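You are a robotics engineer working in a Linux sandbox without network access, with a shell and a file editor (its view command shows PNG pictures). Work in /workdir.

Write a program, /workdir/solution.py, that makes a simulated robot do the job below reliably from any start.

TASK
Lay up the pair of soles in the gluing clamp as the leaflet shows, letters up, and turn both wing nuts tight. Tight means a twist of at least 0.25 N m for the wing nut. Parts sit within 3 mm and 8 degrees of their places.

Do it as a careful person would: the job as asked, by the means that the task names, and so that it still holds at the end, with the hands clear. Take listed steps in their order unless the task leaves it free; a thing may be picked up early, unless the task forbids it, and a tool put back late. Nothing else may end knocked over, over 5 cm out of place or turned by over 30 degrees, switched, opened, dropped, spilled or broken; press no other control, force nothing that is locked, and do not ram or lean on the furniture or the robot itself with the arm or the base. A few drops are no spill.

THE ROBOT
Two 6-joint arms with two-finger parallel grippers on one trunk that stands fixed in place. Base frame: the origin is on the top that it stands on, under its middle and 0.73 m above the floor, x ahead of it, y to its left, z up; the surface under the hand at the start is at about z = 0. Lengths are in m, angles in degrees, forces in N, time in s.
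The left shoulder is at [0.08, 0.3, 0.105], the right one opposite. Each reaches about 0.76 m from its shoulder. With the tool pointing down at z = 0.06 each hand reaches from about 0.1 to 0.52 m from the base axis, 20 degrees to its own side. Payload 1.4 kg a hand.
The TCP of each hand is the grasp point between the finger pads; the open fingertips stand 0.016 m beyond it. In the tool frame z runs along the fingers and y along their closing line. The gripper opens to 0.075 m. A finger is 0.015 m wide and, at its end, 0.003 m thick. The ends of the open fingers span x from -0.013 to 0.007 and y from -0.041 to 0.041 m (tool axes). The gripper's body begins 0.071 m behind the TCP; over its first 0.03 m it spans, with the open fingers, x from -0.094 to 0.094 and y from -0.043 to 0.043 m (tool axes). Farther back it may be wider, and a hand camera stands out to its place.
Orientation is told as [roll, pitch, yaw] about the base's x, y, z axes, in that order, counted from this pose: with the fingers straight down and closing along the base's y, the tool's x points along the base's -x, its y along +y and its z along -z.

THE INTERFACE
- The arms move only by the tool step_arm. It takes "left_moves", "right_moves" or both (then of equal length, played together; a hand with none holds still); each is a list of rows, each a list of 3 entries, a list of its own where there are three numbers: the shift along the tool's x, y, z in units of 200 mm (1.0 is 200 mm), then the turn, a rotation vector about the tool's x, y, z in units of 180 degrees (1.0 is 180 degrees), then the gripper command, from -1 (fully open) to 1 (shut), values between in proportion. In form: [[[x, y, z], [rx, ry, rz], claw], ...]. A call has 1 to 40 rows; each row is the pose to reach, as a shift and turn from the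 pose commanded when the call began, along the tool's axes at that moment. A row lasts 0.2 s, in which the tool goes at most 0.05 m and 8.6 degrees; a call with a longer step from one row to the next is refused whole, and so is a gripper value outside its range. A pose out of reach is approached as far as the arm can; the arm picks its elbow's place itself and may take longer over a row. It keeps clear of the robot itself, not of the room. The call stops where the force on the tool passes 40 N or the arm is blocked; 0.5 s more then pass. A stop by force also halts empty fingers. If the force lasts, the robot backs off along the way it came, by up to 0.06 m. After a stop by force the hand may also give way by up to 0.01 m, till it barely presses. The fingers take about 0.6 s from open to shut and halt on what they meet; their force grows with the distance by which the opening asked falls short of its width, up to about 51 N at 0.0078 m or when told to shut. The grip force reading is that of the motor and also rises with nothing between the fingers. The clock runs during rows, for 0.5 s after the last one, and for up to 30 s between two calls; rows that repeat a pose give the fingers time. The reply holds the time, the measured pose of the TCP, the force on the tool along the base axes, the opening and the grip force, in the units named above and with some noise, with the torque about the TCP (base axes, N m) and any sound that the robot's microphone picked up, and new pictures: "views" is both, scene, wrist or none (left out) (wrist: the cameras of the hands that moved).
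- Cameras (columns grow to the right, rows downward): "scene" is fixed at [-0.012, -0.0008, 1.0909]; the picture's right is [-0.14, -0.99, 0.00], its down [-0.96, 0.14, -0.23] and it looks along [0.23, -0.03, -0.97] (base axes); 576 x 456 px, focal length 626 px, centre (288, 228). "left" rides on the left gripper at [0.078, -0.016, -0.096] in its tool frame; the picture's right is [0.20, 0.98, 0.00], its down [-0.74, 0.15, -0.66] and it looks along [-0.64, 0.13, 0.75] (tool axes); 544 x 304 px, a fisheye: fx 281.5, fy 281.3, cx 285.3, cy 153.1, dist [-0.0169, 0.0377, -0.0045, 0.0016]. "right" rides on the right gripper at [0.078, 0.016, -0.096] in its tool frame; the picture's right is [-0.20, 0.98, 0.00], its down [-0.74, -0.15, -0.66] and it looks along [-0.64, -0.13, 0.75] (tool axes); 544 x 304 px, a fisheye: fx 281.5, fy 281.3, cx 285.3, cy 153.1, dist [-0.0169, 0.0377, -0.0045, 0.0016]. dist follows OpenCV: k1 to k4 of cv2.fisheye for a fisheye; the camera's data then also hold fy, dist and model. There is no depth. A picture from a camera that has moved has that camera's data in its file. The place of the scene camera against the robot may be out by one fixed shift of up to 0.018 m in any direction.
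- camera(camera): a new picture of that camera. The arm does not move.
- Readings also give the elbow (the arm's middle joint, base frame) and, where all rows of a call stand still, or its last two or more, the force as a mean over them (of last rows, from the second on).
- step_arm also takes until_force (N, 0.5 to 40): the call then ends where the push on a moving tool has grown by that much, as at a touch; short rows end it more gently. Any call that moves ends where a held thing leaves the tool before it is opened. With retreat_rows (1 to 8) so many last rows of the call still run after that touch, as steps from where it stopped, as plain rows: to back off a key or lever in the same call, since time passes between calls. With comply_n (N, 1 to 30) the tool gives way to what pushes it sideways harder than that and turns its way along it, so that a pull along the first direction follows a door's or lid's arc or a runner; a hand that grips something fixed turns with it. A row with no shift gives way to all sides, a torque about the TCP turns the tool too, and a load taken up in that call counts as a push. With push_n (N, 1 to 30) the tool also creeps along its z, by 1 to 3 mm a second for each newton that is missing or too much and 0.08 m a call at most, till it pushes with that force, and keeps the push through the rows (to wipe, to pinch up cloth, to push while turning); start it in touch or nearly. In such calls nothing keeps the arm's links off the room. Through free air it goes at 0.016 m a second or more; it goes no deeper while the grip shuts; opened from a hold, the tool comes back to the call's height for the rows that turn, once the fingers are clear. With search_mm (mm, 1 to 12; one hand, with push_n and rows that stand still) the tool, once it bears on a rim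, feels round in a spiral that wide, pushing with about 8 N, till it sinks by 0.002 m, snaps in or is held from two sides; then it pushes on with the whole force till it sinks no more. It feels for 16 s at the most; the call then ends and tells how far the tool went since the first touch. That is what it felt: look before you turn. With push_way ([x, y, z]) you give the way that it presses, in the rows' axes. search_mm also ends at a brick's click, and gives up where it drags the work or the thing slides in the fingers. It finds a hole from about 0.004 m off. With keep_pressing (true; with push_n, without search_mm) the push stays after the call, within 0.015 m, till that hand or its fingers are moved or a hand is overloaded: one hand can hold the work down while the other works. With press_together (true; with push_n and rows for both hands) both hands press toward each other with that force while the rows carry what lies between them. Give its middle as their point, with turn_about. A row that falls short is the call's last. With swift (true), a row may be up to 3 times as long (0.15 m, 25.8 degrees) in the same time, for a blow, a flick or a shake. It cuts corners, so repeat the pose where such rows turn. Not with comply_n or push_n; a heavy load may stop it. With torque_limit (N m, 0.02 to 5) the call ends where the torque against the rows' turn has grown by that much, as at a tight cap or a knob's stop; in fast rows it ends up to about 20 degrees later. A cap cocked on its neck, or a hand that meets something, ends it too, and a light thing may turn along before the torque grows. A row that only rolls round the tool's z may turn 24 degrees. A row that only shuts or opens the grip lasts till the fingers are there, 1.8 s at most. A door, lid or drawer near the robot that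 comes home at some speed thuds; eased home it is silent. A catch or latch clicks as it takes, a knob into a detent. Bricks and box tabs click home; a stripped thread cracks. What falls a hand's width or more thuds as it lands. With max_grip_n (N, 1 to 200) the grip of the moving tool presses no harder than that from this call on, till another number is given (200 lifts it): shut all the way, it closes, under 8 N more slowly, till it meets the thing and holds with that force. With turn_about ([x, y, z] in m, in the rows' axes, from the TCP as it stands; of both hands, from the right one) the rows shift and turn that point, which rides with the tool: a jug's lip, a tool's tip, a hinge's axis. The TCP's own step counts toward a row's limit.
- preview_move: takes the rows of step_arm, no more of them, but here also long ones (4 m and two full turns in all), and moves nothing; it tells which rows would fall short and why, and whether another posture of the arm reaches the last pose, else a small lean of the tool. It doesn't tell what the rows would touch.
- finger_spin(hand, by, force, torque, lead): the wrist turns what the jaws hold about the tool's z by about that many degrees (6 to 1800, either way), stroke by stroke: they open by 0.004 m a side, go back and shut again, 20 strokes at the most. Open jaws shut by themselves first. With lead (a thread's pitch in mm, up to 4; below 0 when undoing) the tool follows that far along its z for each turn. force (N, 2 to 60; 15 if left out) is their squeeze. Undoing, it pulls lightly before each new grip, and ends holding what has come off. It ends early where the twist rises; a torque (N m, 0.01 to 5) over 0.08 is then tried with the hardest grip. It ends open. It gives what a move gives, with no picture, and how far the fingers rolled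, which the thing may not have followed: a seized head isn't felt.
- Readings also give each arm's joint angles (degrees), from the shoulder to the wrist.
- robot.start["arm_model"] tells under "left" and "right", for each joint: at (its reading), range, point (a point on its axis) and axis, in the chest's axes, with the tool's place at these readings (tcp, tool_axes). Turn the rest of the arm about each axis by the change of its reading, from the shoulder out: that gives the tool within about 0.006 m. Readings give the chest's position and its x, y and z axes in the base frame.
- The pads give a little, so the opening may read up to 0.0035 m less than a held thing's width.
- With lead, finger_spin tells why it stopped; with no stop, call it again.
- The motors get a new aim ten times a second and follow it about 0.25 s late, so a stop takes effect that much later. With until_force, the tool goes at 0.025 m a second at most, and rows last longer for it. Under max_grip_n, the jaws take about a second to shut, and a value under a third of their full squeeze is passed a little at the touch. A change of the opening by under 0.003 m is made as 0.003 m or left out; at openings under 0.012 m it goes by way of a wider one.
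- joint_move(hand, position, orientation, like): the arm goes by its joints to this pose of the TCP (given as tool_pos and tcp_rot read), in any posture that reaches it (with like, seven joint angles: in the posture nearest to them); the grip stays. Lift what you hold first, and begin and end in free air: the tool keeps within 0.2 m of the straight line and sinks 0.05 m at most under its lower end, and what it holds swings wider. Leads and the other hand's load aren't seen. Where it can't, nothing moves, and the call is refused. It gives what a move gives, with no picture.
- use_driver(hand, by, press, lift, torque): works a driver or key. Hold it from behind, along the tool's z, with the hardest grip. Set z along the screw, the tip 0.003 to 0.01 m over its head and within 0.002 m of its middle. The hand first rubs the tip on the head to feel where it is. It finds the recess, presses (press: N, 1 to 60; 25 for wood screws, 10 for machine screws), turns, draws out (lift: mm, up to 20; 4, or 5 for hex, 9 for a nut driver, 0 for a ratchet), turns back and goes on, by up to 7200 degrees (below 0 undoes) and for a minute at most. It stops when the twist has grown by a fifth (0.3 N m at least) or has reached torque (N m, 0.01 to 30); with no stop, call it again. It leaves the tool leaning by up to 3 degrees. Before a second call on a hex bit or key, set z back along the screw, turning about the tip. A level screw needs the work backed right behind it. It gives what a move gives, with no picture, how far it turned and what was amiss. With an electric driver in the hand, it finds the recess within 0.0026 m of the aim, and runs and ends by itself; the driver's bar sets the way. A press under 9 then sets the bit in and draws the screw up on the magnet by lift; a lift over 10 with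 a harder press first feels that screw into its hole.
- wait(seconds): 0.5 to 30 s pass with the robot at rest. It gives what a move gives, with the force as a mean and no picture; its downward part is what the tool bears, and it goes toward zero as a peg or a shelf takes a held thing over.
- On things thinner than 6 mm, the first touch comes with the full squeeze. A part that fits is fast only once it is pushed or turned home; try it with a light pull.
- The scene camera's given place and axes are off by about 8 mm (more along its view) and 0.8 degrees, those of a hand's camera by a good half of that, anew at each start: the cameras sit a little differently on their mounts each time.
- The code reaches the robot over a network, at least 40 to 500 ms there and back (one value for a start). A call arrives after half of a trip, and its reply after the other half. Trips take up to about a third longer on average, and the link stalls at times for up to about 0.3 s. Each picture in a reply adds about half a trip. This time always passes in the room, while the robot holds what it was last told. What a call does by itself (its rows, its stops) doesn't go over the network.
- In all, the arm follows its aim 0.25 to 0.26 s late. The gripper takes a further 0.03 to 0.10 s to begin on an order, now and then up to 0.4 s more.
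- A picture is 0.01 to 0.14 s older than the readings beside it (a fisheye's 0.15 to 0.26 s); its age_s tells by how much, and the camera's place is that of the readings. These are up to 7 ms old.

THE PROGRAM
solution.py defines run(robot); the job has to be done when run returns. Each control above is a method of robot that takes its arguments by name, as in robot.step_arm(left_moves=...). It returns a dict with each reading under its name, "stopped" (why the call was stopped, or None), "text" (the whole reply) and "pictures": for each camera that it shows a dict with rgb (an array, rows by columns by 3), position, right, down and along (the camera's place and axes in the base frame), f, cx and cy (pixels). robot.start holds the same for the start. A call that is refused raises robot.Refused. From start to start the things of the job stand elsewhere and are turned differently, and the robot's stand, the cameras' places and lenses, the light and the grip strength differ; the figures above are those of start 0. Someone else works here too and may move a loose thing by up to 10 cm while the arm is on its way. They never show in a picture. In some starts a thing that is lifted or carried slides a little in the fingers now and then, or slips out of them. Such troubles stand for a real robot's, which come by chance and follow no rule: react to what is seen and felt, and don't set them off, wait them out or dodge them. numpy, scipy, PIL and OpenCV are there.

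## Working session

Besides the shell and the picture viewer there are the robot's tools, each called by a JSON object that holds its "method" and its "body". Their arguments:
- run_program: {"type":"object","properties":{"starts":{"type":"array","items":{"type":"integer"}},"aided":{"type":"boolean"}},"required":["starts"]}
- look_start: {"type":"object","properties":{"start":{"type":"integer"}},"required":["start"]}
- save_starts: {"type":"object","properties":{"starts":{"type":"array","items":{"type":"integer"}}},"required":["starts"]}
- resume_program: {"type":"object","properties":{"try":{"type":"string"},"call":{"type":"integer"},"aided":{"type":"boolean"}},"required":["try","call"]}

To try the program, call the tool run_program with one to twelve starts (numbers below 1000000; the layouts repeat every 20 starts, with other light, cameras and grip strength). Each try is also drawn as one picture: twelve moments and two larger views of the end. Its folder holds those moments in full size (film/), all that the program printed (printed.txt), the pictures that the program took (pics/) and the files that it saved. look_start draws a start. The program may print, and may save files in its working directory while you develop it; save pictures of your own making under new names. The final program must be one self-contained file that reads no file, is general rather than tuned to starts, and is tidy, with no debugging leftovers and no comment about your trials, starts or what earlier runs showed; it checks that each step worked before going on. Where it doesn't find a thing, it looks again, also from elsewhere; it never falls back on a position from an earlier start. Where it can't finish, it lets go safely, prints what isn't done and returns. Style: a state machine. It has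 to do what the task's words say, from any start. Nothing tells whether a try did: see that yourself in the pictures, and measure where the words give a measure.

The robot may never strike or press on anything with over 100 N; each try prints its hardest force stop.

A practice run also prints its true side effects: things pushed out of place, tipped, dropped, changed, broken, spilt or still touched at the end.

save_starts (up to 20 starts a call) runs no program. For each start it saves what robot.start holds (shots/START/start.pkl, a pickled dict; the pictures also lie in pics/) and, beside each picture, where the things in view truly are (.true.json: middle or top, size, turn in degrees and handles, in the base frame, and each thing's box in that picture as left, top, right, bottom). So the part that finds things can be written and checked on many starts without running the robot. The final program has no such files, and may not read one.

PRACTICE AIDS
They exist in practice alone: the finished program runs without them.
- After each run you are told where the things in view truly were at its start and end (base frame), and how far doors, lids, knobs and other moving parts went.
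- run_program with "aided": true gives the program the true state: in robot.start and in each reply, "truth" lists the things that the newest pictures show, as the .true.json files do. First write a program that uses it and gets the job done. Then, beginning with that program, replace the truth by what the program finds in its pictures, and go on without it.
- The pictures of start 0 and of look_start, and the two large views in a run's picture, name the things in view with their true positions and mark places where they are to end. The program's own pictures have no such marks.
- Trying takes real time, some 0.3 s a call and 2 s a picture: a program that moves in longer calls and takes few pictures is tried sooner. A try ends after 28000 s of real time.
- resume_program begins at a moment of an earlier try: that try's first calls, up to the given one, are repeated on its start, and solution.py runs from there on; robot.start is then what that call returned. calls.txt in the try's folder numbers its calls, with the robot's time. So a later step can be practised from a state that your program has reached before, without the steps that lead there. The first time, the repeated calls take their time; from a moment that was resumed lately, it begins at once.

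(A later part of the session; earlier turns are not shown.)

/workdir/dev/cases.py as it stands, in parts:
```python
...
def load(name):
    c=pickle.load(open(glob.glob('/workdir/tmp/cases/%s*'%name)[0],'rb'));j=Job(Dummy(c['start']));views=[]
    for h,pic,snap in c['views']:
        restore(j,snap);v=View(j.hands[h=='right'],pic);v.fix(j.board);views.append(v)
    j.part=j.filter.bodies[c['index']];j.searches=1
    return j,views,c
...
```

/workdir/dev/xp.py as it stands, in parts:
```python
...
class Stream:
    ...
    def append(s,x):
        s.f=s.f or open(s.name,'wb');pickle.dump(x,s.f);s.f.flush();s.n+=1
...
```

View /workdir/runs/045_start619/film.png

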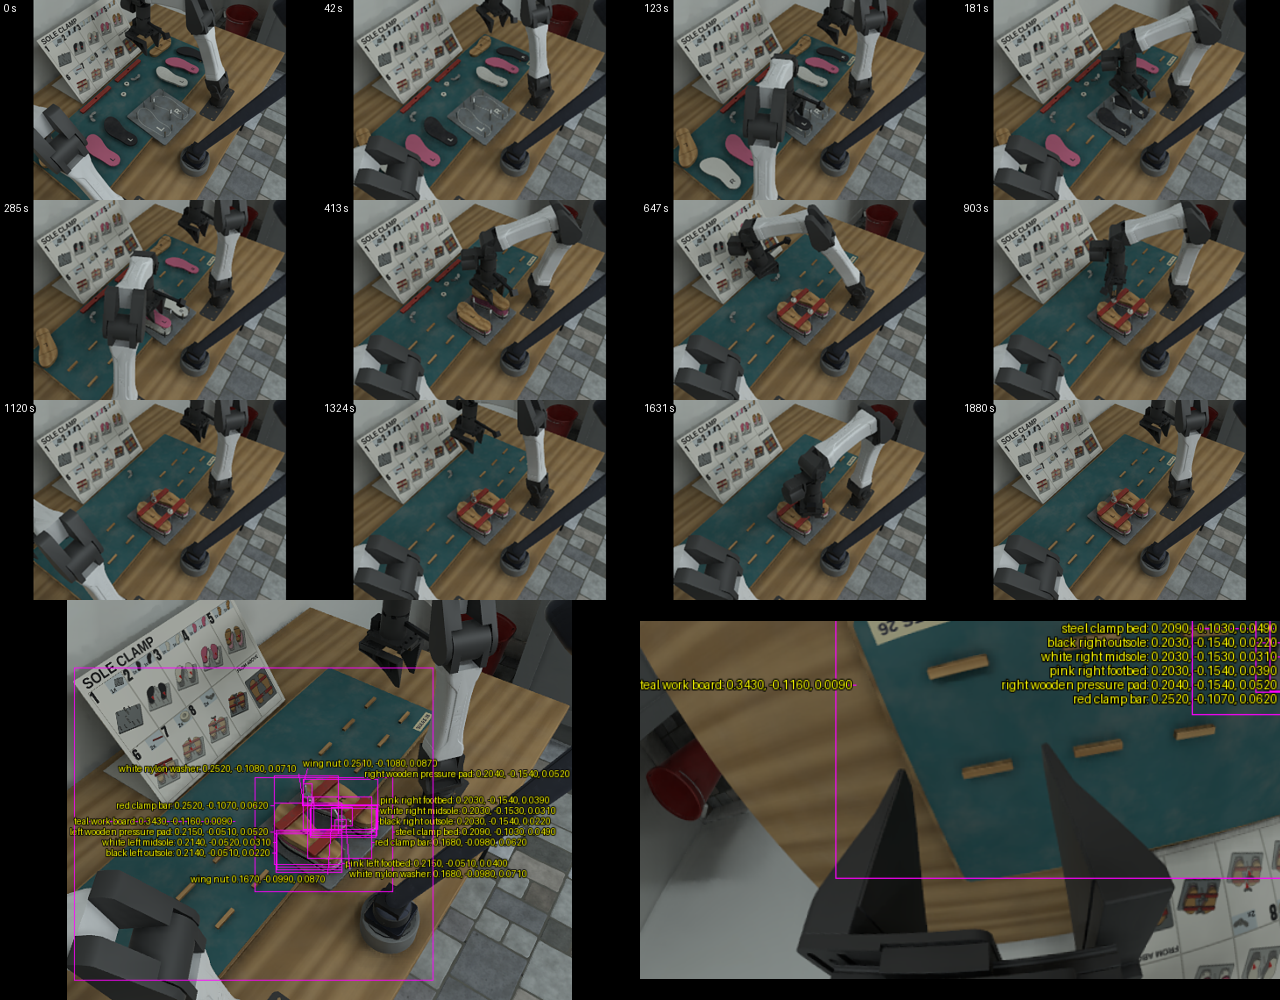

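```bash
cd /workdir; ls runs/045_start619/pics | head -6; cat runs/045_start619/pics/$(ls runs/045_start619/pics | grep json | sed -n 5p) | head -c 600; echo; python3 - <<'E'
import json,glob,numpy as np
calls=[l.split() for l in open('runs/045_start619/calls.txt')]
cams=[c for c in calls if c[3]=='camera']
fs=sorted(glob.glob('runs/045_start619/pics/*.json'));fs=[f for f in fs if not f.split('/')[-1].startswith('000')]
print(len(cams),len(fs))
for c,f in zip(cams,fs):
    d=json.load(open(f));p=np.array(d['position']);a=np.array(d['along']);t=p+a*(0.01-p[2])/a[2]
    if float(c[1])>850: print(c[0],c[1],f.split('/')[-1][:-5],np.round(p*1e3).astype(int),np.round(t[:2]*1e3).astype(int),end=' | ')
E
cat src/e_plan.py | sed -n 99,313p
```

```text
000_left.json
000_left.png
000_right.json
000_right.png
000_scene.json
000_scene.png
{"position": [0.29, 0.4377, 0.2266], "right": [-0.3674, 0.9296, -0.0303], "down": [0.5775, 0.2536, 0.776], "along": [0.729, 0.2676, -0.63], "f": 281.5, "cx": 285.3, "cy": 153.1, "fy": 281.3, "dist": [-0.0169, 0.0377, -0.0045, 0.0016], "model": "fisheye", "age_s": 0.229}
241 241
455 856.1 502_right [281  26 181] [443   1] | 457 858.2 504_right [284  34 145] [405   6] | 462 864.5 509_right [284  36 144] [404   7] | 464 870.4 511_right [ 271 -179  218] [232 -12] | 466 872.0 513_right [ 273 -179  217] [231 -11] | 474 880.8 521_right [ 275 -180  204] [235 -23] | 488 926.0 536_right [ 276 -175  204] [232 -32] | 504 973.2 553_right [ 275 -174  202] [232 -33] | 520 1021.5 570_right [ 276 -175  200] [233 -36] | 536 1068.9 587_right [ 276 -175  198] [233 -37] | 547 1109.3 598_right [ 500 -225  209] [ 418 -189] | 550 1120.3 602_left [302 243 229] [544 362] | 552 1123.7 604_left [284 412 227] [557 503] | 554 1126.7 606_left [182 453 244] [349 561] | 556 1130.9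 608_left [146 238 238] [346 335] | 558 1134.2 610_left [151 190 236] [364 104] | 560 1137.3 612_left [215 191 237] [305 -16] | 562 1140.7 614_left [226  45 235] [ 300 -190] | 564 1144.5 616_left [280  83 212] [655  79] | 567 1153.3 619_right [ 292 -308  226] [ 562 -381] | 569 1156.3 621_right [ 295 -426  226] [ 573 -490] | 571 1159.5 623_right [ 160 -425  243] [ 342 -505] | 573 1162.7 625_right [ 129 -297  241] [ 304 -399] | 575 1166.9 627_right [ 166 -182  239] [ 363 -103] | 577 1170.7 629_right [ 291 -173  244] [271  27] | 579 1173.7 631_right [260 -54 240] [244 176] | 581 1178.2 633_right [ 305 -178  222] [576 -45] | 583 1192.0 636_right [ 506 -223  205] [ 415 -188] | 585 1196.7 638_left [308 298 230] [556 383] | 587 1200.1 640_left [310 446 230] [561 536] | 589 1203.2 642_left [174 456 237] [395 481] | 591 1206.5 644_left [157 323 243] [346 362] | 594 1216.4 647_left [136 176 241] [336 145] | 596 1221.8 649_left [257 142 238] [279 -83] | 598 1224.8 651_left [198  25 234] [ 325 -192] | 600 1229.0 653_left [263 119 216] [605 120] | 603 1237.9 656_right [ 280 -289  230] [ 531 -320] | 605 1242.1 658_right [ 287 -468  229] [ 522 -605] | 607 1245.2 660_right [ 154 -442  248] [ 310 -530] | 609 1249.0 662_right [ 140 -304  246] [ 323 -332] | 611 1252.8 664_right [ 141 -143  237] [ 363 -121] | 613 1256.8 667_right [ 262 -186  242] [290  22] | 615 1260.2 669_right [225 -35 235] [293 203] | 617 1264.8 671_right [ 273 -137  221] [ 576 -182] | 619 1280.0 673_right [ 503 -223  207] [ 417 -187] | 621 1284.8 675_left [307 309 232] [555 319] | 623 1288.2 677_left [326 398 231] [557 523] | 625 1291.7 679_left [145 464 237] [362 522] | 627 1295.1 681_left [145 311 234] [375 350] | 630 1304.8 684_left [165 171 241] [361 138] | 632 1308.9 686_left [229 137 240] [324 -49] | 634 1311.5 688_left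 [230  68 236] [ 353 -128] | 636 1315.1 690_left [289 135 223] [575  52] | 639 1324.3 694_right [ 291 -306  235] [ 530 -313] | 641 1327.9 696_right [ 295 -416  227] [ 535 -557] | 643 1330.8 698_right [ 162 -430  245] [ 324 -522] | 645 1334.8 700_right [ 137 -298  245] [ 323 -287] | 647 1338.2 702_right [ 135 -170  240] [ 342 -129] | 649 1342.0 704_right [ 234 -184  247] [265   0] | 651 1344.8 706_right [251 -85 241] [340 124] | 653 1348.5 708_right [ 305 -130  223] [591 -38] | 655 1363.0 710_right [ 503 -215  205] [ 424 -185] | 658 1374.3 713_left [323 288 227] [594 270] | 660 1378.4 715_left [294 480 221] [600 541] | 662 1381.8 717_left [143 458 236] [368 475] | 664 1385.5 719_left [151 266 242] [319 359] | 666 1389.5 721_left [155 135 236] [371  78] | 668 1393.5 723_left [257 172 236] [240 -60] | 670 1396.6 726_left [203  29 232] [ 325 -197] | 672 1400.6 728_left [274 129 223] [558  21] | 675 1410.0 731_right [ 311 -268  233] [ 546 -320] | 677 1413.9 733_right [ 278 -409  222] [ 523 -583] | 679 1416.7 735_right [ 162 -452  242] [ 349 -531] | 681 1420.7 737_right [ 135 -300  246] [ 312 -299] | 683 1424.3 739_right [ 150 -152  242] [ 342 -128] | 685 1428.5 741_right [ 260 -214  244] [245 -15] | 687 1432.0 743_right [262 -41 236] [321 197] | 689 1436.4 745_right [ 297 -146  215] [ 626 -104] | 691 1451.0 747_right [ 498 -220  206] [ 425 -185] | 693 1455.6 749_left [289 333 221] [588 325] | 695 1458.8 751_left [306 445 226] [585 501] | 697 1462.0 753_left [168 439 235] [376 532] | 699 1465.0 755_left [158 302 242] [324 404] | 702 1475.6 759_left [128 110 236] [351  96] | 704 1479.7 761_left [266 190 241] [311  -6] | 706 1483.3 763_left [263  17 232] [ 267 -244] | 708 1487.7 765_left [308 136 218] [603   0] | 711 1496.8 768_right [ 300 -297  233] [ 531 -372] | 713 1500.1 770_right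 [ 280 -467  229] [ 541 -480] | 715 1503.1 772_right [ 182 -440  246] [ 332 -550] | 717 1506.9 774_right [ 141 -302  238] [ 336 -386] | 719 1511.1 776_right [ 134 -136  241] [ 335 -123] | 721 1515.5 778_right [ 278 -212  250] [257 -40] | 723 1518.9 780_right [253 -47 238] [262 189] | 725 1523.5 782_right [ 275 -205  219] [559 -86] | 727 1537.5 784_right [ 508 -224  206] [ 414 -190] | 729 1544.3 786_right [ 379 -178  170] [ 518 -210] | 736 1559.3 794_right [ 347 -222  223] [ 548 -219] | 738 1563.0 796_right [ 402 -320  229] [ 486 -164] | 740 1570.9 798_right [ 365 -206  185] [ 507 -280] | 742 1573.0 800_right [ 366 -206  147] [ 474 -265] | 748 1582.5 806_right [ 282 -281   97] [ 451 -193] | 759 1600.8 817_right [ 309 -203  178] [ 456 -235] | 761 1602.7 819_right [ 304 -197  146] [ 420 -233] | 766 1608.9 824_right [ 305 -196  142] [ 419 -232] | 768 1616.4 826_right [ 198 -169  219] [131  -7] | 770 1618.2 828_right [ 202 -166  216] [136  -7] | 797 1652.5 856_right [ 204 -167  204] [136 -17] | 811 1697.8 870_right [ 204 -168  199] [137 -21] | 827 1744.9 887_right [ 205 -167  198] [138 -22] | 843 1794.3 903_right [ 204 -168  195] [139 -24] | 859 1843.1 920_right [ 205 -168  194] [140 -26] | def face_grasps(part):
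    """Grasps by the upper and the lower face, over either edge."""
    found, thickness = [], THICKNESS[part.kind]
    for x, angle in itertools.product((0, -22 * MM, 22 * MM) if part.long else (0,), (-90, 90)):
        frame = shift(x, 0, thickness / 2) @ turn(0, angle)
        points = carry(inverse(frame), part.points)
        height = max(points[np.abs(points[:, 0]) < 6 * MM, 2].max() - 12 * MM, 0)
        found += [Grasp(frame @ pinch(0, 0, height, yaw, pitch) @ shift(x=MM), thickness + MM,
                        abs(pitch) / 8 + abs(x) * 100, final=False, tipping=True)
                  for yaw in (0, 180) for pitch in (0, -15, 15)]
    return found


class Leg:
    """One carry: which hand takes the part how, where it lets go, and how the part then rests."""

    def __init__(self, hand, grasp, target, rest=None):
        self.hand, self.grasp, self.target = hand, grasp, target
        self.final = rest is None
        self.rest = target if self.final else rest


class Planner:
    """Finds the fewest and easiest carries that bring a part to one of its goal poses."""

    LEG, LIFT, DRAW = 12.0, 20 * MM, 30 * MM
    # What it costs if the gripper comes within these margins of a thing, where it has to and where it may choose.
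    TIGHT = [(0, np.inf), (2 * MM, 8), (4 * MM, 1.5), (8 * MM, 1)]
    LOOSE = [(6 * MM, np.inf), (10 * MM, 3)]

    def __init__(self, options, estimate, board, part):
        self.options, self.filter, self.board, self.part = list(options), estimate, board, part
        self.relief = Relief(estimate.solids([part]))

    def costs(self, poses, margins, allowed=True, moves=(shift(z=LIFT),)):
        """For each option and pose of the part: the cost of holding it there and through the moves."""
        table, shapes = np.full((len(self.options), len(poses)), np.inf), {}
        for row, (hand, grasp), wanted in zip(table, self.options, np.broadcast_to(allowed, table.shape)):
            if grasp.opening not in shapes:
                shapes[grasp.opening] = gripper_points(grasp.opening, 4 * MM + 1.5 * margins[0][0])
            tools = poses[wanted] @ grasp.pose
            room = np.min([hand.room(tools)] + [hand.room(move @ tools) for move in moves], axis=0)
            able = np.flatnonzero(room > 1)
            cost = grasp.cost / 2 + np.interp(room[able], (1, 3.5, 9), (18, 2.2, 0))
            points = carry_all(tools[able], shapes[grasp.opening])
            for margin, price in margins:
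                cost += np.where((points[..., 2] - self.relief.under(points, margin)).min(1) < 0.5 * MM, price, 0)
            row[np.flatnonzero(wanted)[able]] = cost
        return table

    def spots(self):
        """Poses of the part on free, firm places of the board, and their costs; soles are best laid on battens."""
        grid = [BOARD_SIZE[axis] * np.linspace(-0.44, 0.44, count) for axis, count in enumerate((13, 31))]
        racks = [BATTEN_X.mean() + np.array([-15, 0, 15]) * MM, BATTEN_Y]
        places = [*itertools.product(*grid), *itertools.product(*racks)]
        turns = np.array([turn(2, yaw) for yaw in range(0, 360, 30)])
        poses = (np.array([self.board.pose @ shift(*place) for place in places])[:, None] @ turns).reshape(-1, 4, 4)
        ground, things = Relief(self.board.solids()), Relief(self.filter.solids([self.part, self.board]))
        runners = [[(end * x * MM, y * MM, 0) for x in range(30, 70, 4)] for end in (1, -1) for y in (12, -12)]
        props = np.min([ground.under(carry_all(poses, runner)).max(1) for runner in runners], axis=0)
        bridged = (props > BOARD_Z + 3 * MM) & self.part.long
        points = carry_all(poses, self.part.points)
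        poses[:, 2, 3] = ground.under(points, 8 * MM).max(1)
        around = points + 0.1 * (points - poses[:, None, :3, 3])
        firm = bridged | (ground.under(around).min(1) > np.maximum(poses[:, 2, 3] - MM, BOARD_Z / 2))
        free = firm & (things.under(points, 6 * MM).max(1) == 0)
        near = things.under(points[free], 14 * MM).max(1) > 0
        return poses[free], 5.0 * near + 7.0 * (self.part.kind in GLUED) * ~bridged[free]

    def plan(self, pose, goals, entry, holder=None):
        """The legs from a pose to a goal, or None; `entry` lists the moves needed at the goal.

        With a holder, a pair of hand and grasp, the part is already in that hand.
        """
        if holder is None:
            first = self.costs(pose[None], self.TIGHT)[:, 0]
        else:
            first = np.r_[0, np.full(len(self.options), np.inf)]
            self.options.insert(0, holder)
        last = self.costs(goals, self.TIGHT, [[grasp.final] for _, grasp in self.options], entry)
        ways = [(first, [])]
        if (first + last.min(1)).min() > self.LEG:
            ways += self.relays(first, pose[:3, 3], goals[0, :3, 3])
        reached, trail = min(ways, key=lambda way: (way[0] + last.min(1)).min())
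        total = reached + last.min(1)
        row = total.argmin()
        legs = [Leg(*self.options[row], goals[last[row].argmin()])]
        for rests, releases, carriers in trail[::-1]:
            rest, row = rests[row], carriers[row]
            legs.insert(0, Leg(*self.options[row], rest @ releases[row], rest))
        return legs if np.isfinite(total.min()) else None

    def relays(self, first, start, end):
        """With one, two and three rests on the way: each option's cost to hold the part, and the trail there."""
        rests, drawbacks = self.spots()
        if not len(rests):
            return []
        tipping = np.array([grasp.tipping for _, grasp in self.options])
        take = self.costs(rests, self.LOOSE, ~tipping[:, None])
        put, releases = take.copy(), np.tile(np.eye(4), (len(take), 1, 1))
        for row in np.flatnonzero(tipping & np.isfinite(first)):
            way, only = np.sign(self.options[row][1].pose[1, 2]), np.arange(len(take))[:, None] == row
            releases[row] = tipped(self.part, way)
            put[row] = np.max([self.costs(rests @ shift(y=-way * drawn) @ releases[row], self.LOOSE, only)[row]
                               for drawn in (0, self.DRAW)], axis=0)
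        put += self.LEG + drawbacks + 6 * (length(rests[:, :3, 3] - start) + length(rests[:, :3, 3] - end))
        ways = [(first, [])]
        for _ in range(3):
            reached, trail = ways[-1]
            arrive = reached[:, None] + put
            onward = arrive.min(0) + take
            spots = onward.argmin(1)
            ways.append((onward.min(1), trail + [(rests[spots], releases, arrive.argmin(0)[spots])]))
        return ways[1:]

    def drag(self, pose):
        """A leg on which the shut fingers move a hemmed-in or propped part to where it can be taken, or None."""
        core, own = 0.9 * self.part.points + 0.1 * self.part.points.mean(0), Relief(self.part.solids())
        # A loose nut or washer may be shoved aside.
        small = [body for body in self.filter.bodies if body.parent is self.board and not body.long]
        firm = Relief(self.filter.solids([self.part] + small))
        ways = np.array([shift(*step) for far in (20, 30, 45) for step in circle(far * MM, count=12)])
        level = ways @ flat(*pose[:2, 3], BOARD_Z, heading(pose))
        comes_down = (firm.gap(level, self.part.points, 0) > -2 * MM) & (tilt(pose) < 60)
        ends = np.where(comes_down[:, None, None], level, ways @ pose)
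        costs = self.costs(ends, self.LOOSE).min(0) + 100 * length(ways[:, :3, 3])
        found = []
        for cost, way in zip(costs[np.isfinite(costs)], ways[np.isfinite(costs)]):
            stages = np.array([shift(*share * way[:3, 3]) for share in np.linspace(0, 1, 5)])
            blocked, shoves = (each.gap(stages[1:] @ pose, core, 0).min() < -3 * MM for each in (firm, self.relief))
            # A little chance keeps a futile try from being repeated.
            found += [(cost + 4 * shoves + price + self.filter.random.uniform(0, 3), stages, *touch)
                      for price, *touch in touches(carry(pose, self.part.points), way[:3, 3]) if not blocked]
        for _, stages, point, pushing in sorted(found, key=lambda entry: entry[0]):
            for tool, hand in itertools.product(self.strokes(point, pushing, stages, own), self.filter.hands):
                if hand.room(stages @ tool).min() > 4:
                    return Leg(hand, Grasp(inverse(pose) @ tool, 0, 0, final=False), *[stages[-1] @ pose] * 2)
        return None

    def strokes(self, point, pushing, stages, own):
        """Poses of the shut fingers, behind the part or on its top, from which they can go through the stages."""
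        shut = gripper_points(0, 4 * MM)
        tools = np.array([pinch(*point, yaw, pitch) for pitch in (0, -15, 15) for yaw in range(0, 360, 30)])
        clear = np.min([self.relief.gap(stage @ tools, shut, 4 * MM) for stage in stages], axis=0)
        touch = own.gap(tools, shut, 2 * MM * pushing)
        sink = np.minimum(clear, touch)
        tools[:, 2, 3] -= sink
        return tools[sink > 5 * MM if pushing else clear > touch + 2 * MM]


def touches(points, way):
    """Where fingertips may move a part along a way: cost, place at the part's height, and whether they push it."""
    middle, along = points.mean(0), unit(way)
    found, levers = [(5, middle, False)], np.cross(points - middle, along)[:, 2]
    for lever in np.array([0, 25, -25, 50, -50, 70, -70]) * MM:
        near = points[np.abs(levers - lever) < 6 * MM]
        if len(near):
            rear = np.r_[near[(near @ along).argmin(), :2], near[:, 2].max()]
            found += [(60 * abs(lever), rear - gap * along, True) for gap in (7 * MM, 12 * MM)]
    return found


def tipped(part, way):
    """A part that leans on its edge toward +y or -y, a little above the ground."""
    edge = shift(y=way * (way * part.points[part.points[:, 2] < 0.5 * MM, 1]).max())
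    return above(edge @ turn(0, -way * (30 if part.kind == "nut" else 45)) @ inverse(edge), 5 * MM)


def backed(tool, distance):
    """The tool drawn back along the faces of its fingers, as steeply as they stand."""
    closing = tool[:3, 1]
    return shift(*distance * unit(np.array([0, 0, 1]) - closing[2] * closing)) @ tool


def within_reach(hand, pose, points, relief, margin, floor):
    """The pose, leant outward as far as the reach needs and raised to keep its gap above things."""
    bearing = unit(hand.posture(pose)[:2])
    leans = np.array([nudged(pose, np.r_[0, 0, 0, lean * bearing[1], -lean * bearing[0], 0])
                      for lean in np.arange(0, 50, 2.0)])
    lowest = carry_all(leans, points)[..., 2].min(1)
    leans[:, 2, 3] += np.maximum(np.maximum(8 * MM - relief.gap(leans, points, margin), floor - lowest), 0)
    able = np.flatnonzero(hand.room(leans) > 1.5)
    return leans[able[0]] if len(able) else None


def route(hand, start, end, points, relief, floor=0.0):
    """Poses that lead up from the start, across above everything and down to the end, or None.

    The way across may draw the arm in or stretch it out, where that lets it stay lower.
    """
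    def across(tuck):
        ends = [hand.posture(start), hand.posture(end)]
        inner = [np.r_[posture[:2] - tuck * unit(posture[:2]), posture[2:]] for posture in ends]
        stops = [ends[0], *inner, ends[1]] if tuck else ends
        return np.array([hand.posed(posture) for first, last in zip(stops, stops[1:]) for posture in np.linspace(
            first, last, int(max(length((last - first)[:2]) / 0.02, np.abs(last - first)[3:].max() / 7)) + 2)])

    ways = [(tuck, across(tuck)) for tuck in (0, 0.04, 0.09, -0.08)]
    for margin in (24 * MM, 12 * MM, 6 * MM):
        found = []
        for tuck, way in ways:
            rise = np.maximum(12 * MM - relief.gap(way, points, margin), floor - carry_all(way, points)[..., 2].min(1))
            height = (way[:, 2, 3] + np.maximum(rise, 0)).max()
            up, down = ([above(pose, z - pose[2, 3]) for z in np.arange(pose[2, 3] + 0.015, height, 0.015)]
                        for pose in (start, end))
            level = [above(pose, height - pose[2, 3]) for pose in way]
            poses = [pose if hand.room(pose) > 1.5 else within_reach(hand, pose, points, relief, margin, 0)
                     for pose in up + level + down[::-1]]
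            if all(pose is not None for pose in poses):
                found.append((height + 0.7 * abs(tuck), poses + [end]))
        if found:
            return min(found, key=lambda entry: entry[0])[1]
    return None
```

```bash
cd /workdir; python3 - <<'E'
import cv2,numpy as np
ims=[cv2.imread('runs/045_start619/pics/%s_right.png'%n) for n in ('598','636','784','786','798','621')]
ims=[cv2.resize(np.clip(i*1.4,0,255).astype(np.uint8),None,fx=1.4,fy=1.4) for i in ims]
cv2.imwrite('tmp/a.png',np.vstack([np.hstack(ims[i:i+2]) for i in (0,2,4)]))
E
cat src/d_find.py
```

```text
# ---------------------------------------------------------------- finding things

def likeness(pixels, colour, variation):
    return np.exp(-(misfit(pixels, np.asarray(colour, np.float32), variation) / 5.5) ** 2)


def brighter(shades, mask):
    """From 0 to 1: how clearly each place of a mask is brighter than those round it."""
    # Black and white by turns outside the mask leave the median alone.
    filled = np.where(mask, shades, np.indices(mask.shape).sum(0) % 2 * 255)
    usual = cv2.medianBlur(np.uint8(np.minimum(filled, 255)), 15)
    return mask * np.interp(shades / (usual + 1.0), (1.15, 1.35), (0, 1))


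def evidence(view, colour, solids, screens):
    """How much each pixel speaks for or against a thing of this colour, and its weight.

    A pixel that the known solids explain counts little, and one on a screen not at all.
    Also returns places where the thing may be, with their odds.
    """
    image, camera, size = view.image, view.camera, tuple(view.size)
    grid = np.mgrid[1.5:size[1]:4, 1.5:size[0]:4][::-1].transpose(1, 2, 0)
    rays = view.rays(camera, grid.reshape(-1, 2))
    solids = screens + solids
    found, walls, ranges = cast(solids, camera[:3, 3], rays)

    def enlarged(values, spread=1):
        values = cv2.dilate(np.float32(values).reshape(grid.shape[:2]), np.ones((spread, spread)))
        return cv2.resize(values, size)

    shade, variation = COLOURS[colour]
    wanted = np.maximum(likeness(image, shade, variation), 0.75 * likeness(image, np.multiply(shade, 0.6), variation))
    some = wanted > 0.1
    explained = np.zeros(some.sum())
    looks, which = np.unique(np.c_[face_colours(solids)][2 * found + walls], axis=0, return_inverse=True)
    for index, look in enumerate(looks):
        region = enlarged(which == index, 3)[some]
        explained = np.maximum(explained, region * likeness(image[some], look[:3], look[3]))
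    # The plate may lie in deep shade, and then a white thing on it looks like steel in the light.
    plate = np.isin(found, [index for index, (prism, _) in enumerate(solids) if prism.colour == "steel"])
    explained *= 1 - enlarged(brighter(pick_up(image, grid).mean(2), plate.reshape(grid.shape[:2])))[some]
    wanted[some] *= 1 - 0.8 * explained
    speaks = 2 * wanted - 1
    hidden = enlarged((found >= 0) & (found < len(screens)), 3)
    weight = view.clear() * (1 - hidden) * enlarged(np.minimum(0.25 / ranges, 1.3) ** 4)
    odds = pick_up(np.float32(np.maximum(speaks, 0) * weight), grid).ravel() * ranges ** 2 * (ranges < 0.5)
    places = camera[:3, 3] + rays * ranges[:, None]
    return np.float32(np.dstack([speaks * weight, weight])), places[odds > 0], odds[odds > 0]


class Finder:
    """Looks for a body by its colour and outline in several views at once."""

    ZONE = np.array([(0.05, -0.72), (0.6, 0.72)])

    def __init__(self, estimate, views, colour, screens=()):
        self.filter, self.random, self.views = estimate, estimate.random, views
        solids = estimate.solids(screens)[len(estimate.furniture):]
        screens = estimate.furniture + [solid for body in screens for solid in body.solids()]
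        self.maps, places, odds = zip(*(evidence(view, colour, solids, screens) for view in views))
        self.cameras = [view.camera for view in views]
        self.places = np.vstack(places)[:, :2]
        self.odds = np.concatenate(odds) * ((self.places > self.ZONE[0]) & (self.places < self.ZONE[1])).all(1)
        self.relief = Relief(estimate.solids([hand.held for hand in estimate.hands]))

    def keep_to(self, board):
        """Look only on the board and close round it."""
        places = (self.places - board.pose[:2, 3]) @ board.pose[:2, :2]
        self.odds *= (np.abs(places) < BOARD_SIZE / 2 + 0.05).all(1)

    def middle(self):
        """The pose of the smallest oblong round all that has the colour, or None."""
        places = self.places[self.odds > 0.004]
        if len(places) < 500:
            return None
        turns = [turn(2, yaw) for yaw in np.arange(-30, 30, 0.5)]
        boxes = np.array([np.percentile(places @ pose[:2, :2], (0.1, 99.9), axis=0) for pose in turns])
        best = np.ptp(boxes, axis=1).prod(1).argmin()
        return turns[best] @ shift(*boxes[best].mean(0))

    def ranked(self, body, pose):
        """The views that show the body at this pose, the best first."""
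        points = carry(pose, body.points)
        shown = np.array([pick_up(clues, view.project(camera, points))[:, 1].mean()
                          for view, camera, clues in zip(self.views, self.cameras, self.maps)])
        return [self.views[index] for index in np.argsort(-shown) if shown[index] > 0.2 * shown.max()]

    @staticmethod
    def probes(body):
        """Points inside and outside the body's outline, on its lower and its upper face."""
        size = np.ptp(body.points)
        gap, rings = 1.5 * MM + 0.008 * size, []
        for prism in body.prisms[:3 if body.kind == "nut" else 1]:
            rim, ways = spread(prism.rings[0], 4 * MM + 0.05 * size * body.long)
            kept = slice(0, None, 1 + len(rim) // 60)
            rim, out = rim[kept], gap * ways[kept, ::-1] * [1, -1]
            far = np.arange(len(rim))[:, None] % 3 == 0
            inner, outer = np.where(far, 0.3 * rim.mean(0) + 0.7 * rim, rim - out), rim + out + 2 * far * out
            rings.append([carry(prism.place, np.c_[ring, np.full(len(rim), z)])
                          for ring in (inner, outer) for z in (prism.low, prism.high)])
        return np.concatenate(rings, axis=1)

    def scores(self, poses, probes):
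        """Up to 1: how well the inside shows the colour, and the outside does not."""
        points = carry_all(poses, probes.reshape(-1, 3)).astype(np.float32)
        total = np.zeros(points.shape[:2] + (2,), np.float32)
        for view, camera, clues in zip(self.views, self.cameras, self.maps):
            near = length(poses[:, :2, 3] - carry(camera, (0, 0, 0.2))[:2]) < 0.2 + np.ptp(probes) / 2
            if near.any():
                total[near] += pick_up(clues, view.project(np.float32(camera), points[near]))
        speaks = (total[..., 0] / (total[..., 1] + 0.1)).reshape(len(poses), 4, -1)
        return (speaks[:, :2].mean(1) - speaks[:, 2:].min(1)).mean(1) / 2

    def candidates(self, body, lean=0.0):
        """Distinct pairs of score and pose, the best first, from random draws that climb."""
        probes, size, rests = self.probes(body), np.ptp(body.points), resting(body.kind, lean > 0)
        draws, climbers, children = 12000, 144, 14
        if body.long:
            draws, climbers, children = (10000, 72, 20) if lean else (2500, 24, 20)

        def judged(spots, rest):
            poses = np.tile(np.eye(4), (len(spots), 1, 1))
            poses[:, :3, :3] = Rotation.from_euler("zxy", spots[:, 2:], degrees=True).as_matrix()
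            poses[:, :2, 3] = spots[:, :2]
            poses = poses @ rests[rest]
            poses[:, 2, 3] -= self.relief.gap(poses, body.points, 0 if body.long else -Relief.CELL)
            return self.scores(poses, probes), poses

        if self.odds.sum() == 0:
            return []
        cells = np.unique(np.round(self.places / (size / 2)) @ [1, 1000], return_inverse=True)[1]
        odds = self.odds / np.sqrt(np.bincount(cells, self.odds)[cells] + 1e-9)
        rest, yaws = self.random.integers(len(rests), size=draws), self.random.uniform(0, 360, draws)
        spots = np.c_[self.random.choice(self.places, draws, p=odds / odds.sum()), yaws,
                      self.random.normal(0, lean, (draws, 2))]
        offsets = 0.7 * carry_all(rests[rest], self.random.choice(body.points, (draws, 1)))[:, 0]
        spots[:, :2] -= Rotation.from_euler("z", yaws, degrees=True).apply(offsets)[:, :2]
        order = np.argsort(-judged(spots, rest)[0])[:1500]
        close = length(spots[order, None, :2] - spots[order, :2]) < 0.03
        crowd = np.tril(close & (rest[order, None] == rest[order])).sum(1)
        best = order[np.argsort(crowd > 7, kind="stable")[:climbers]]
        spots, rest = spots[best], rest[best]
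        for scale in 0.72 ** np.arange(9):
            steps = self.random.normal(0, scale, (climbers, children, 5)) * (np.arange(children) > 0)[:, None]
            tried = (spots[:, None] + steps * [*[3 * MM + 0.04 * size] * 2, 10 if body.long else 30, lean, lean])
            scores, poses = judged(tried.reshape(-1, 5), rest.repeat(children))
            best = scores.reshape(climbers, -1).argmax(1) + children * np.arange(climbers)
            spots = tried.reshape(-1, 5)[best]
        found = []
        for index in best[np.argsort(-scores[best])]:
            if all(apart(body, poses[index], pose) for _, pose in found):
                found.append((scores[index], poses[index]))
        return found

    def support(self, body, parent, pose, lean):
        """Put the body at a pose and fit it to the best views; returns the share of edges that fit."""
        fits = []
        self.filter.put(body, parent, pose, doubt(2.5, 0.3 + lean, 0.2 + lean, 3 if body.long else 10))
        for view in self.ranked(body, pose)[:3]:
            self.filter.loosen(body, doubt(1.5, 0.2, 0.1, 0.5))
            view.edges = None
            self.filter.observe(view, [body], 0.35)
            fits += [] if view.edges is None else list(view.edges.fits)
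            if len(fits) > 20 and np.mean(fits) < 0.35:
                break
        # A few edges may fit by chance, along the rim of something else.
        return sum(fits) / (len(fits) + 5) * (sum(fits) > 30)

    def settle(self, bodies, parent, lean, scout, needed):
        """Of the scout's candidates for these bodies, place the one that the views support best."""
        start, best = self.filter.state(), (0.0, None, None)
        found = [(score, body, pose) for body in {body.side: body for body in bodies}.values()
                 for score, pose in scout.candidates(body, lean)[:24 if body.kind == "nut" else 5]]
        twins = [twin.pose for twin in self.filter.bodies if twin.known and twin.kind == bodies[0].kind]
        for score, body, pose in sorted(found, key=lambda entry: -entry[0]):
            if score > max(0.15, best[0] - 0.9) and all(length((pose - twin)[:2, 3]) > 18 * MM for twin in twins):
                share = self.support(body, parent, pose, lean or 5 * (tilt(pose) > 30))
                if share > needed and share + score > best[0]:
                    best = share + score, body, self.filter.state()
                self.filter.restore(start)
        if best[1] is not None:
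            self.filter.restore(best[2])
        return best[1]


def apart(body, first, second):
    """Whether a body takes up clearly different room in two poses."""
    ours, theirs = carry(first, body.points[::3]), carry(second, body.points)
    return length(ours[:, None] - theirs).min(1).max() > 5 * MM
```

View /workdir/tmp/a.png

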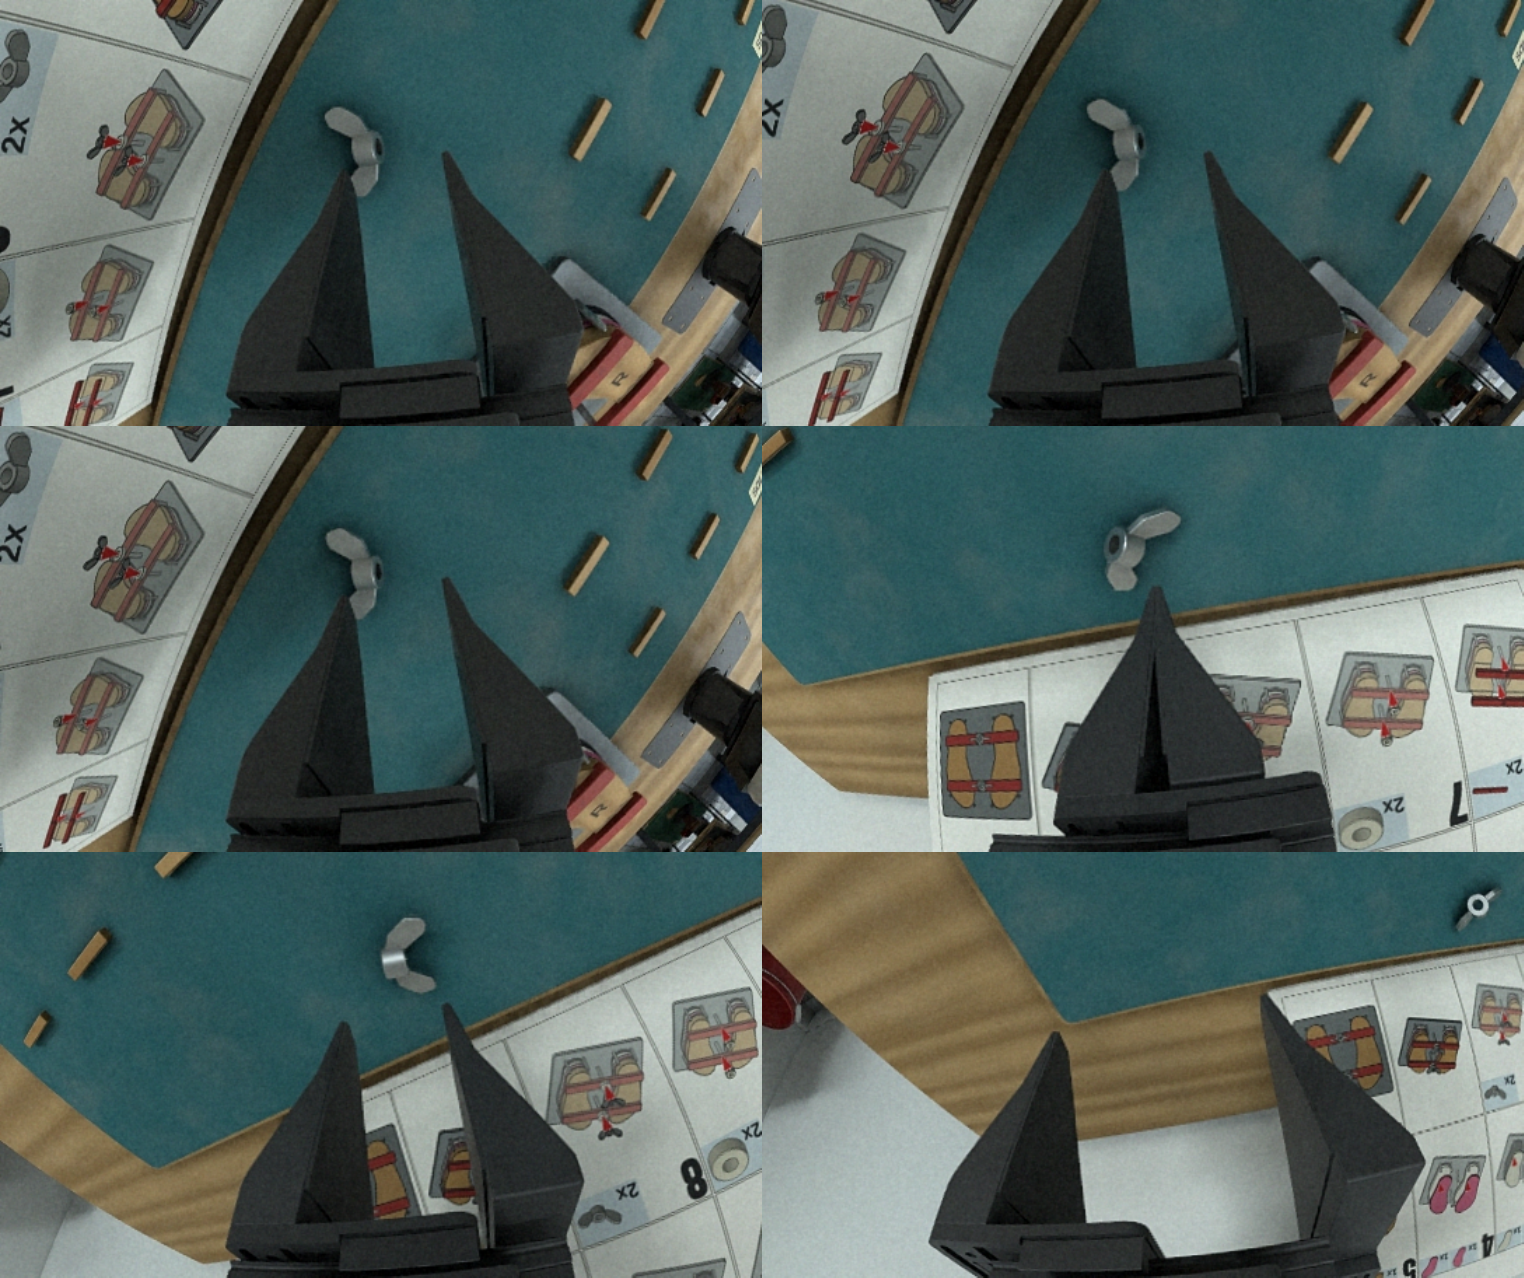

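```bash
cd /workdir; sed -n 272,310p src/a_shapes.py; sed -n 1,76p src/e_plan.py; grep -h -E "fit nut q0.[6-9].*tilt (1[0-9][0-9])" runs/0[34]*/trace.txt | wc -l;  grep -E "nut \(.*tilt (1[0-9][0-9])" runs/0[234]*/trace.txt | cut -c1-130 | head -30; python3 - <<'E'
import json,glob
for s in range(20):
    seen=[]
    for f in sorted(glob.glob(f'/workdir/shots/{s}/pics/*.true.json')):
        d=json.load(open(f)); d=d if isinstance(d,list) else d.get('things',d.get('truth'))
        for t in d:
            if 'nut' in t['name'] and t['centre'] not in [x[0] for x in seen]: seen.append((t['centre'],t['yaw'],t.get('tilt')))
    print(s,seen)
E
```

```text
def resting(kind, fallen):
    """The ways in which a thing may lie; after a fall it may also lean on something or stand on its edge."""
    lying = shift(z=HUB_RADIUS) @ turn(0, 90) @ shift(z=-HUB_TOP)
    ways = [np.eye(4)] + [lying @ turn(2, roll) for roll in (0, -14, 14) if kind == "nut"]
    rolls = range(-120, 121, 30) if kind in SOLES else (30, 60, 90)
    return np.array(ways + [turn(0, roll) for roll in rolls if fallen])


class Body:
    """A thing with a pose in the frame of its parent: the room, the bed or a hand."""

    def __init__(self, name, kind, side=0):
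        self.name, self.kind, self.side = name, kind, side
        self.prisms = build(kind, side)
        self.points = np.vstack([carry(prism.place, prism.samples(6 * MM)) for prism in self.prisms])
        self.long = np.ptp(self.points) > 0.1
        self.parent = self.local = self.slot = None

    @property
    def known(self):
        return self.local is not None and (self.parent is None or self.parent.known)

    @property
    def pose(self):
        return self.local if self.parent is None else self.parent.pose @ self.local

    def motion(self, size):
        """The body's world twist for each entry of the filter's state."""
        columns = np.zeros((6, size)) if self.parent is None else self.parent.motion(size)
        axes = np.eye(3) if self.parent is None else self.parent.pose[:3, :3]
        columns[:, self.slot] = twists(axes, self.pose[:3, 3])
        return columns

    def solids(self, pose=None):
        pose = self.pose if pose is None else pose
        return [(prism, pose @ prism.place) for prism in self.prisms]


# ---------------------------------------------------------------- planning

def furniture(board):
    """The leaflet's easel behind the board, the camera's pole and the feet of the arms."""
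    easel = np.array([(0, 0), (0.2, 0), (0.2, 0.275)]) + (BOARD_SIZE[0] / 2 + 5 * MM, 0)
    solids = [(Prism([easel], -0.24, 0.24, "paper", step=1), board.pose @ turn(0, 90))]
    for middle, radius, high in (((0, 0), 0.055, 0.08), ((0, 0), 0.025, 1.0),
                                 ((0.06, 0.3), 0.05, 0.15), ((0.06, -0.3), 0.05, 0.15)):
        solids.append((Prism([circle(radius, middle)], 0, high, "paper"), np.eye(4)))
    return solids


class Relief:
    """How high things stand at each place of the table."""

    CELL, CORNER, CELLS = 2 * MM, np.array([-0.1, -0.8]), np.array([450, 800])

    def __init__(self, solids):
        heights, far = np.zeros(self.CELLS, np.float32), 50.0
        for prism, pose in solids:
            corners = carry(pose, list(itertools.product(*prism.box.T)))
            low, high = self.cells(corners.min(0)), self.cells(corners.max(0)) + 1
            cells = np.mgrid[low[0]:high[0], low[1]:high[1]].reshape(2, -1).T
            eye = np.r_[corners.mean(0)[:2], far]
            rays = np.c_[cells * self.CELL + self.CORNER, np.zeros(len(cells))] - eye
            near, reach, _ = prism.hit(carry(inverse(pose), eye), rays @ pose[:3, :3])
            met = tuple(cells[near].T)
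            heights[met] = np.maximum(heights[met], far * (1 - reach))
        self.maps = {0: heights}

    def cells(self, points):
        return np.clip(((points[..., :2] - self.CORNER) / self.CELL + 0.5).astype(int), 0, self.CELLS - 1)

    def under(self, points, margin=0.0):
        """The greatest height within a margin round each point; the least, if the margin is negative."""
        radius = int(round(margin / self.CELL))
        if radius not in self.maps:
            disc = cv2.getStructuringElement(cv2.MORPH_ELLIPSE, (2 * abs(radius) + 1,) * 2)
            self.maps[radius] = (cv2.dilate if radius > 0 else cv2.erode)(self.maps[0], disc)
        cells = self.cells(points)
        return self.maps[radius][cells[..., 0], cells[..., 1]]

    def gap(self, poses, points, margin):
        """For each pose, how far the points that it carries stay above everything."""
        points = carry_all(poses, points)
        return (points[..., 2] - self.under(points, margin)).min(1)


def gripper_points(opening, step):
    """Points on the fingers, the gripper's body, its camera and the wrist, in the tool frame."""
    finger = np.vstack([np.linspace(a, b, int(length(b - a) / step) + 2) for piece in FINGER_PIECES
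                        for a, b in itertools.combinations(FINGER[piece], 2)])
    first = np.unique(np.round(finger / step * 1.5), axis=0, return_index=True)[1]
    finger = np.vstack([FINGER, finger[first]]) + [0, opening / 2, 0]
    body = np.mgrid[-0.094:0.094:13j, -0.043:0.043:7j, -0.071:-0.071:1j].reshape(3, -1).T
    upper = np.vstack([np.mgrid[-0.094:0.108:4j, -0.045:0.045:2j, -0.09:-0.13:2j].reshape(3, -1).T,
                       np.mgrid[-0.09:0:2j, -0.045:0.045:2j, -0.18:-0.23:2j].reshape(3, -1).T])
    return np.vstack([finger, finger * [1, -1, 1], body, upper])


class Grasp:
    """The tool's pose in a part's frame, the width that it meets and how awkward it is.

    A final grasp will do for the clamp; a tipping one takes a part on its edge, to set it right.
    """

    def __init__(self, pose, width, cost, final=True, tipping=False):
        self.pose, self.width, self.cost, self.final, self.tipping = pose, width, cost, final, tipping
        self.opening = width + 10 * MM


def pinch(x, y, height, yaw, pitch):
    """The tool from above, with the lowest corner of its fingertips at a height."""
    return tool_at((x, y, height + 6 * MM * abs(np.sin(pitch * RAD))), yaw, pitch) @ shift(z=-TIP)


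12
runs/023_start48/trace.txt:     nut (423.9 -257.9 16.4 | yaw 51.2 tilt 108.1)
runs/023_start48/trace.txt:     nut (422.9 -259.5 17.3 | yaw 51.3 tilt 106.9)
runs/027_start108/trace.txt:     nut (368.7 258.7 24.3 | yaw -99.3 tilt 101.2) 
runs/030_start203/trace.txt:     nut (371.5 -125.9 19.6 | yaw 122.7 tilt 108.9) 
runs/030_start203/trace.txt:     nut (370.5 -129.9 20.0 | yaw 125.2 tilt 107.6)
runs/030_start203/trace.txt:     nut (370.4 -127.1 20.3 | yaw 122.8 tilt 111.6)
runs/030_start203/trace.txt:     nut (369.8 -125.0 16.8 | yaw 118.3 tilt 106.1)
runs/030_start203/trace.txt:     nut (370.7 -126.6 21.2 | yaw 124.0 tilt 117.0)
runs/030_start203/trace.txt:     nut (373.7 -130.0 17.7 | yaw 123.9 tilt 114.5)
runs/030_start203/trace.txt:     nut (373.7 -130.0 17.7 | yaw 123.9 tilt 114.5)
runs/030_start210/trace.txt:     nut (414.5 -266.6 22.5 | yaw -165.3 tilt 111.3)
runs/030_start210/trace.txt:     nut (415.6 -267.0 20.3 | yaw -163.6 tilt 108.8) 
runs/030_start210/trace.txt:     nut (417.4 -265.2 21.7 | yaw -163.7 tilt 112.1) 
runs/030_start210/trace.txt:     nut (416.4 -267.4 19.4 | yaw -164.5 tilt 105.8) 
runs/030_start210/trace.txt:     nut (417.2 -266.1 19.5 | yaw -163.7 tilt 107.8) 
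runs/030_start210/trace.txt:     nut (417.0 -265.0 21.3 | yaw -164.5 tilt 110.5) 
runs/030_start210/trace.txt:     nut (419.3 -265.7 18.8 | yaw -164.5 tilt 108.9) 
runs/030_start210/trace.txt:     nut (419.3 -265.7 18.8 | yaw -164.5 tilt 108.9) 
runs/041_start608/trace.txt:     nut (481.5 -449.9 26.3 | yaw 81.4 tilt 133.7)
0 [([0.357, 0.109, 0.019], -176.0, 90), ([0.371, -0.229, 0.019], 96.0, 90)]
1 [([0.431, 0.004, 0.022], -90.0, 0), ([0.404, -0.12, 0.018], 179.0, 90)]
2 [([0.41, 0.069, 0.019], 78.0, 90), ([0.431, -0.236, 0.022], -90.0, 0)]
3 [([0.352, 0.145, 0.019], 70.0, 90), ([0.365, -0.156, 0.019], 113.0, 90)]
4 [([0.431, 0.004, 0.022], -90.0, 0), ([0.431, -0.236, 0.022], -90.0, 0)]
5 [([0.431, 0.004, 0.022], -90.0, 0), ([0.412, -0.276, 0.019], 147.0, 90)]
6 [([0.381, 0.054, 0.022], -90.0, 0), ([0.374, -0.231, 0.019], 88.0, 90)]
7 [([0.418, 0.053, 0.019], -74.0, 90), ([0.431, -0.236, 0.022], -90.0, 0)]
8 [([0.431, 0.004, 0.022], -90.0, 0), ([0.421, -0.281, 0.019], -50.0, 90)]
9 [([0.431, 0.004, 0.022], -90.0, 0), ([0.431, -0.236, 0.022], -90.0, 0)]
10 [([0.399, 0.067, 0.019], -107.0, 90), ([0.413, -0.261, 0.019], -166.0, 90)]
11 [([0.431, 0.004, 0.022], -90.0, 0), ([0.415, -0.199, 0.019], 47.0, 90)]
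12 [([0.422, 0.034, 0.019], 70.0, 90), ([0.431, -0.286, 0.022], -90.0, 0)]
13 [([0.431, 0.054, 0.022], -90.0, 0), ([0.431, -0.186, 0.022], -90.0, 0)]
14 [([0.414, 0.192, 0.019], 95.0, 90), ([0.431, -0.136, 0.022], -90.0, 0)]
15 [([0.41, 0.044, 0.019], -173.0, 90), ([0.406, -0.305, 0.019], -45.0, 90)]
16 [([0.414, -0.053, 0.019], 47.0, 90), ([0.428, -0.233, 0.019], 89.0, 90)]
17 [([0.381, 0.054, 0.022], -90.0, 0), ([0.381, -0.186, 0.022], -90.0, 0)]
18 [([0.406, -0.057, 0.018], 161.0, 90), ([0.424, -0.241, 0.019], -104.0, 90)]
19 [([0.424, 0.064, 0.019], -50.0, 90), ([0.417, -0.202, 0.019], 76.0, 90)]
```

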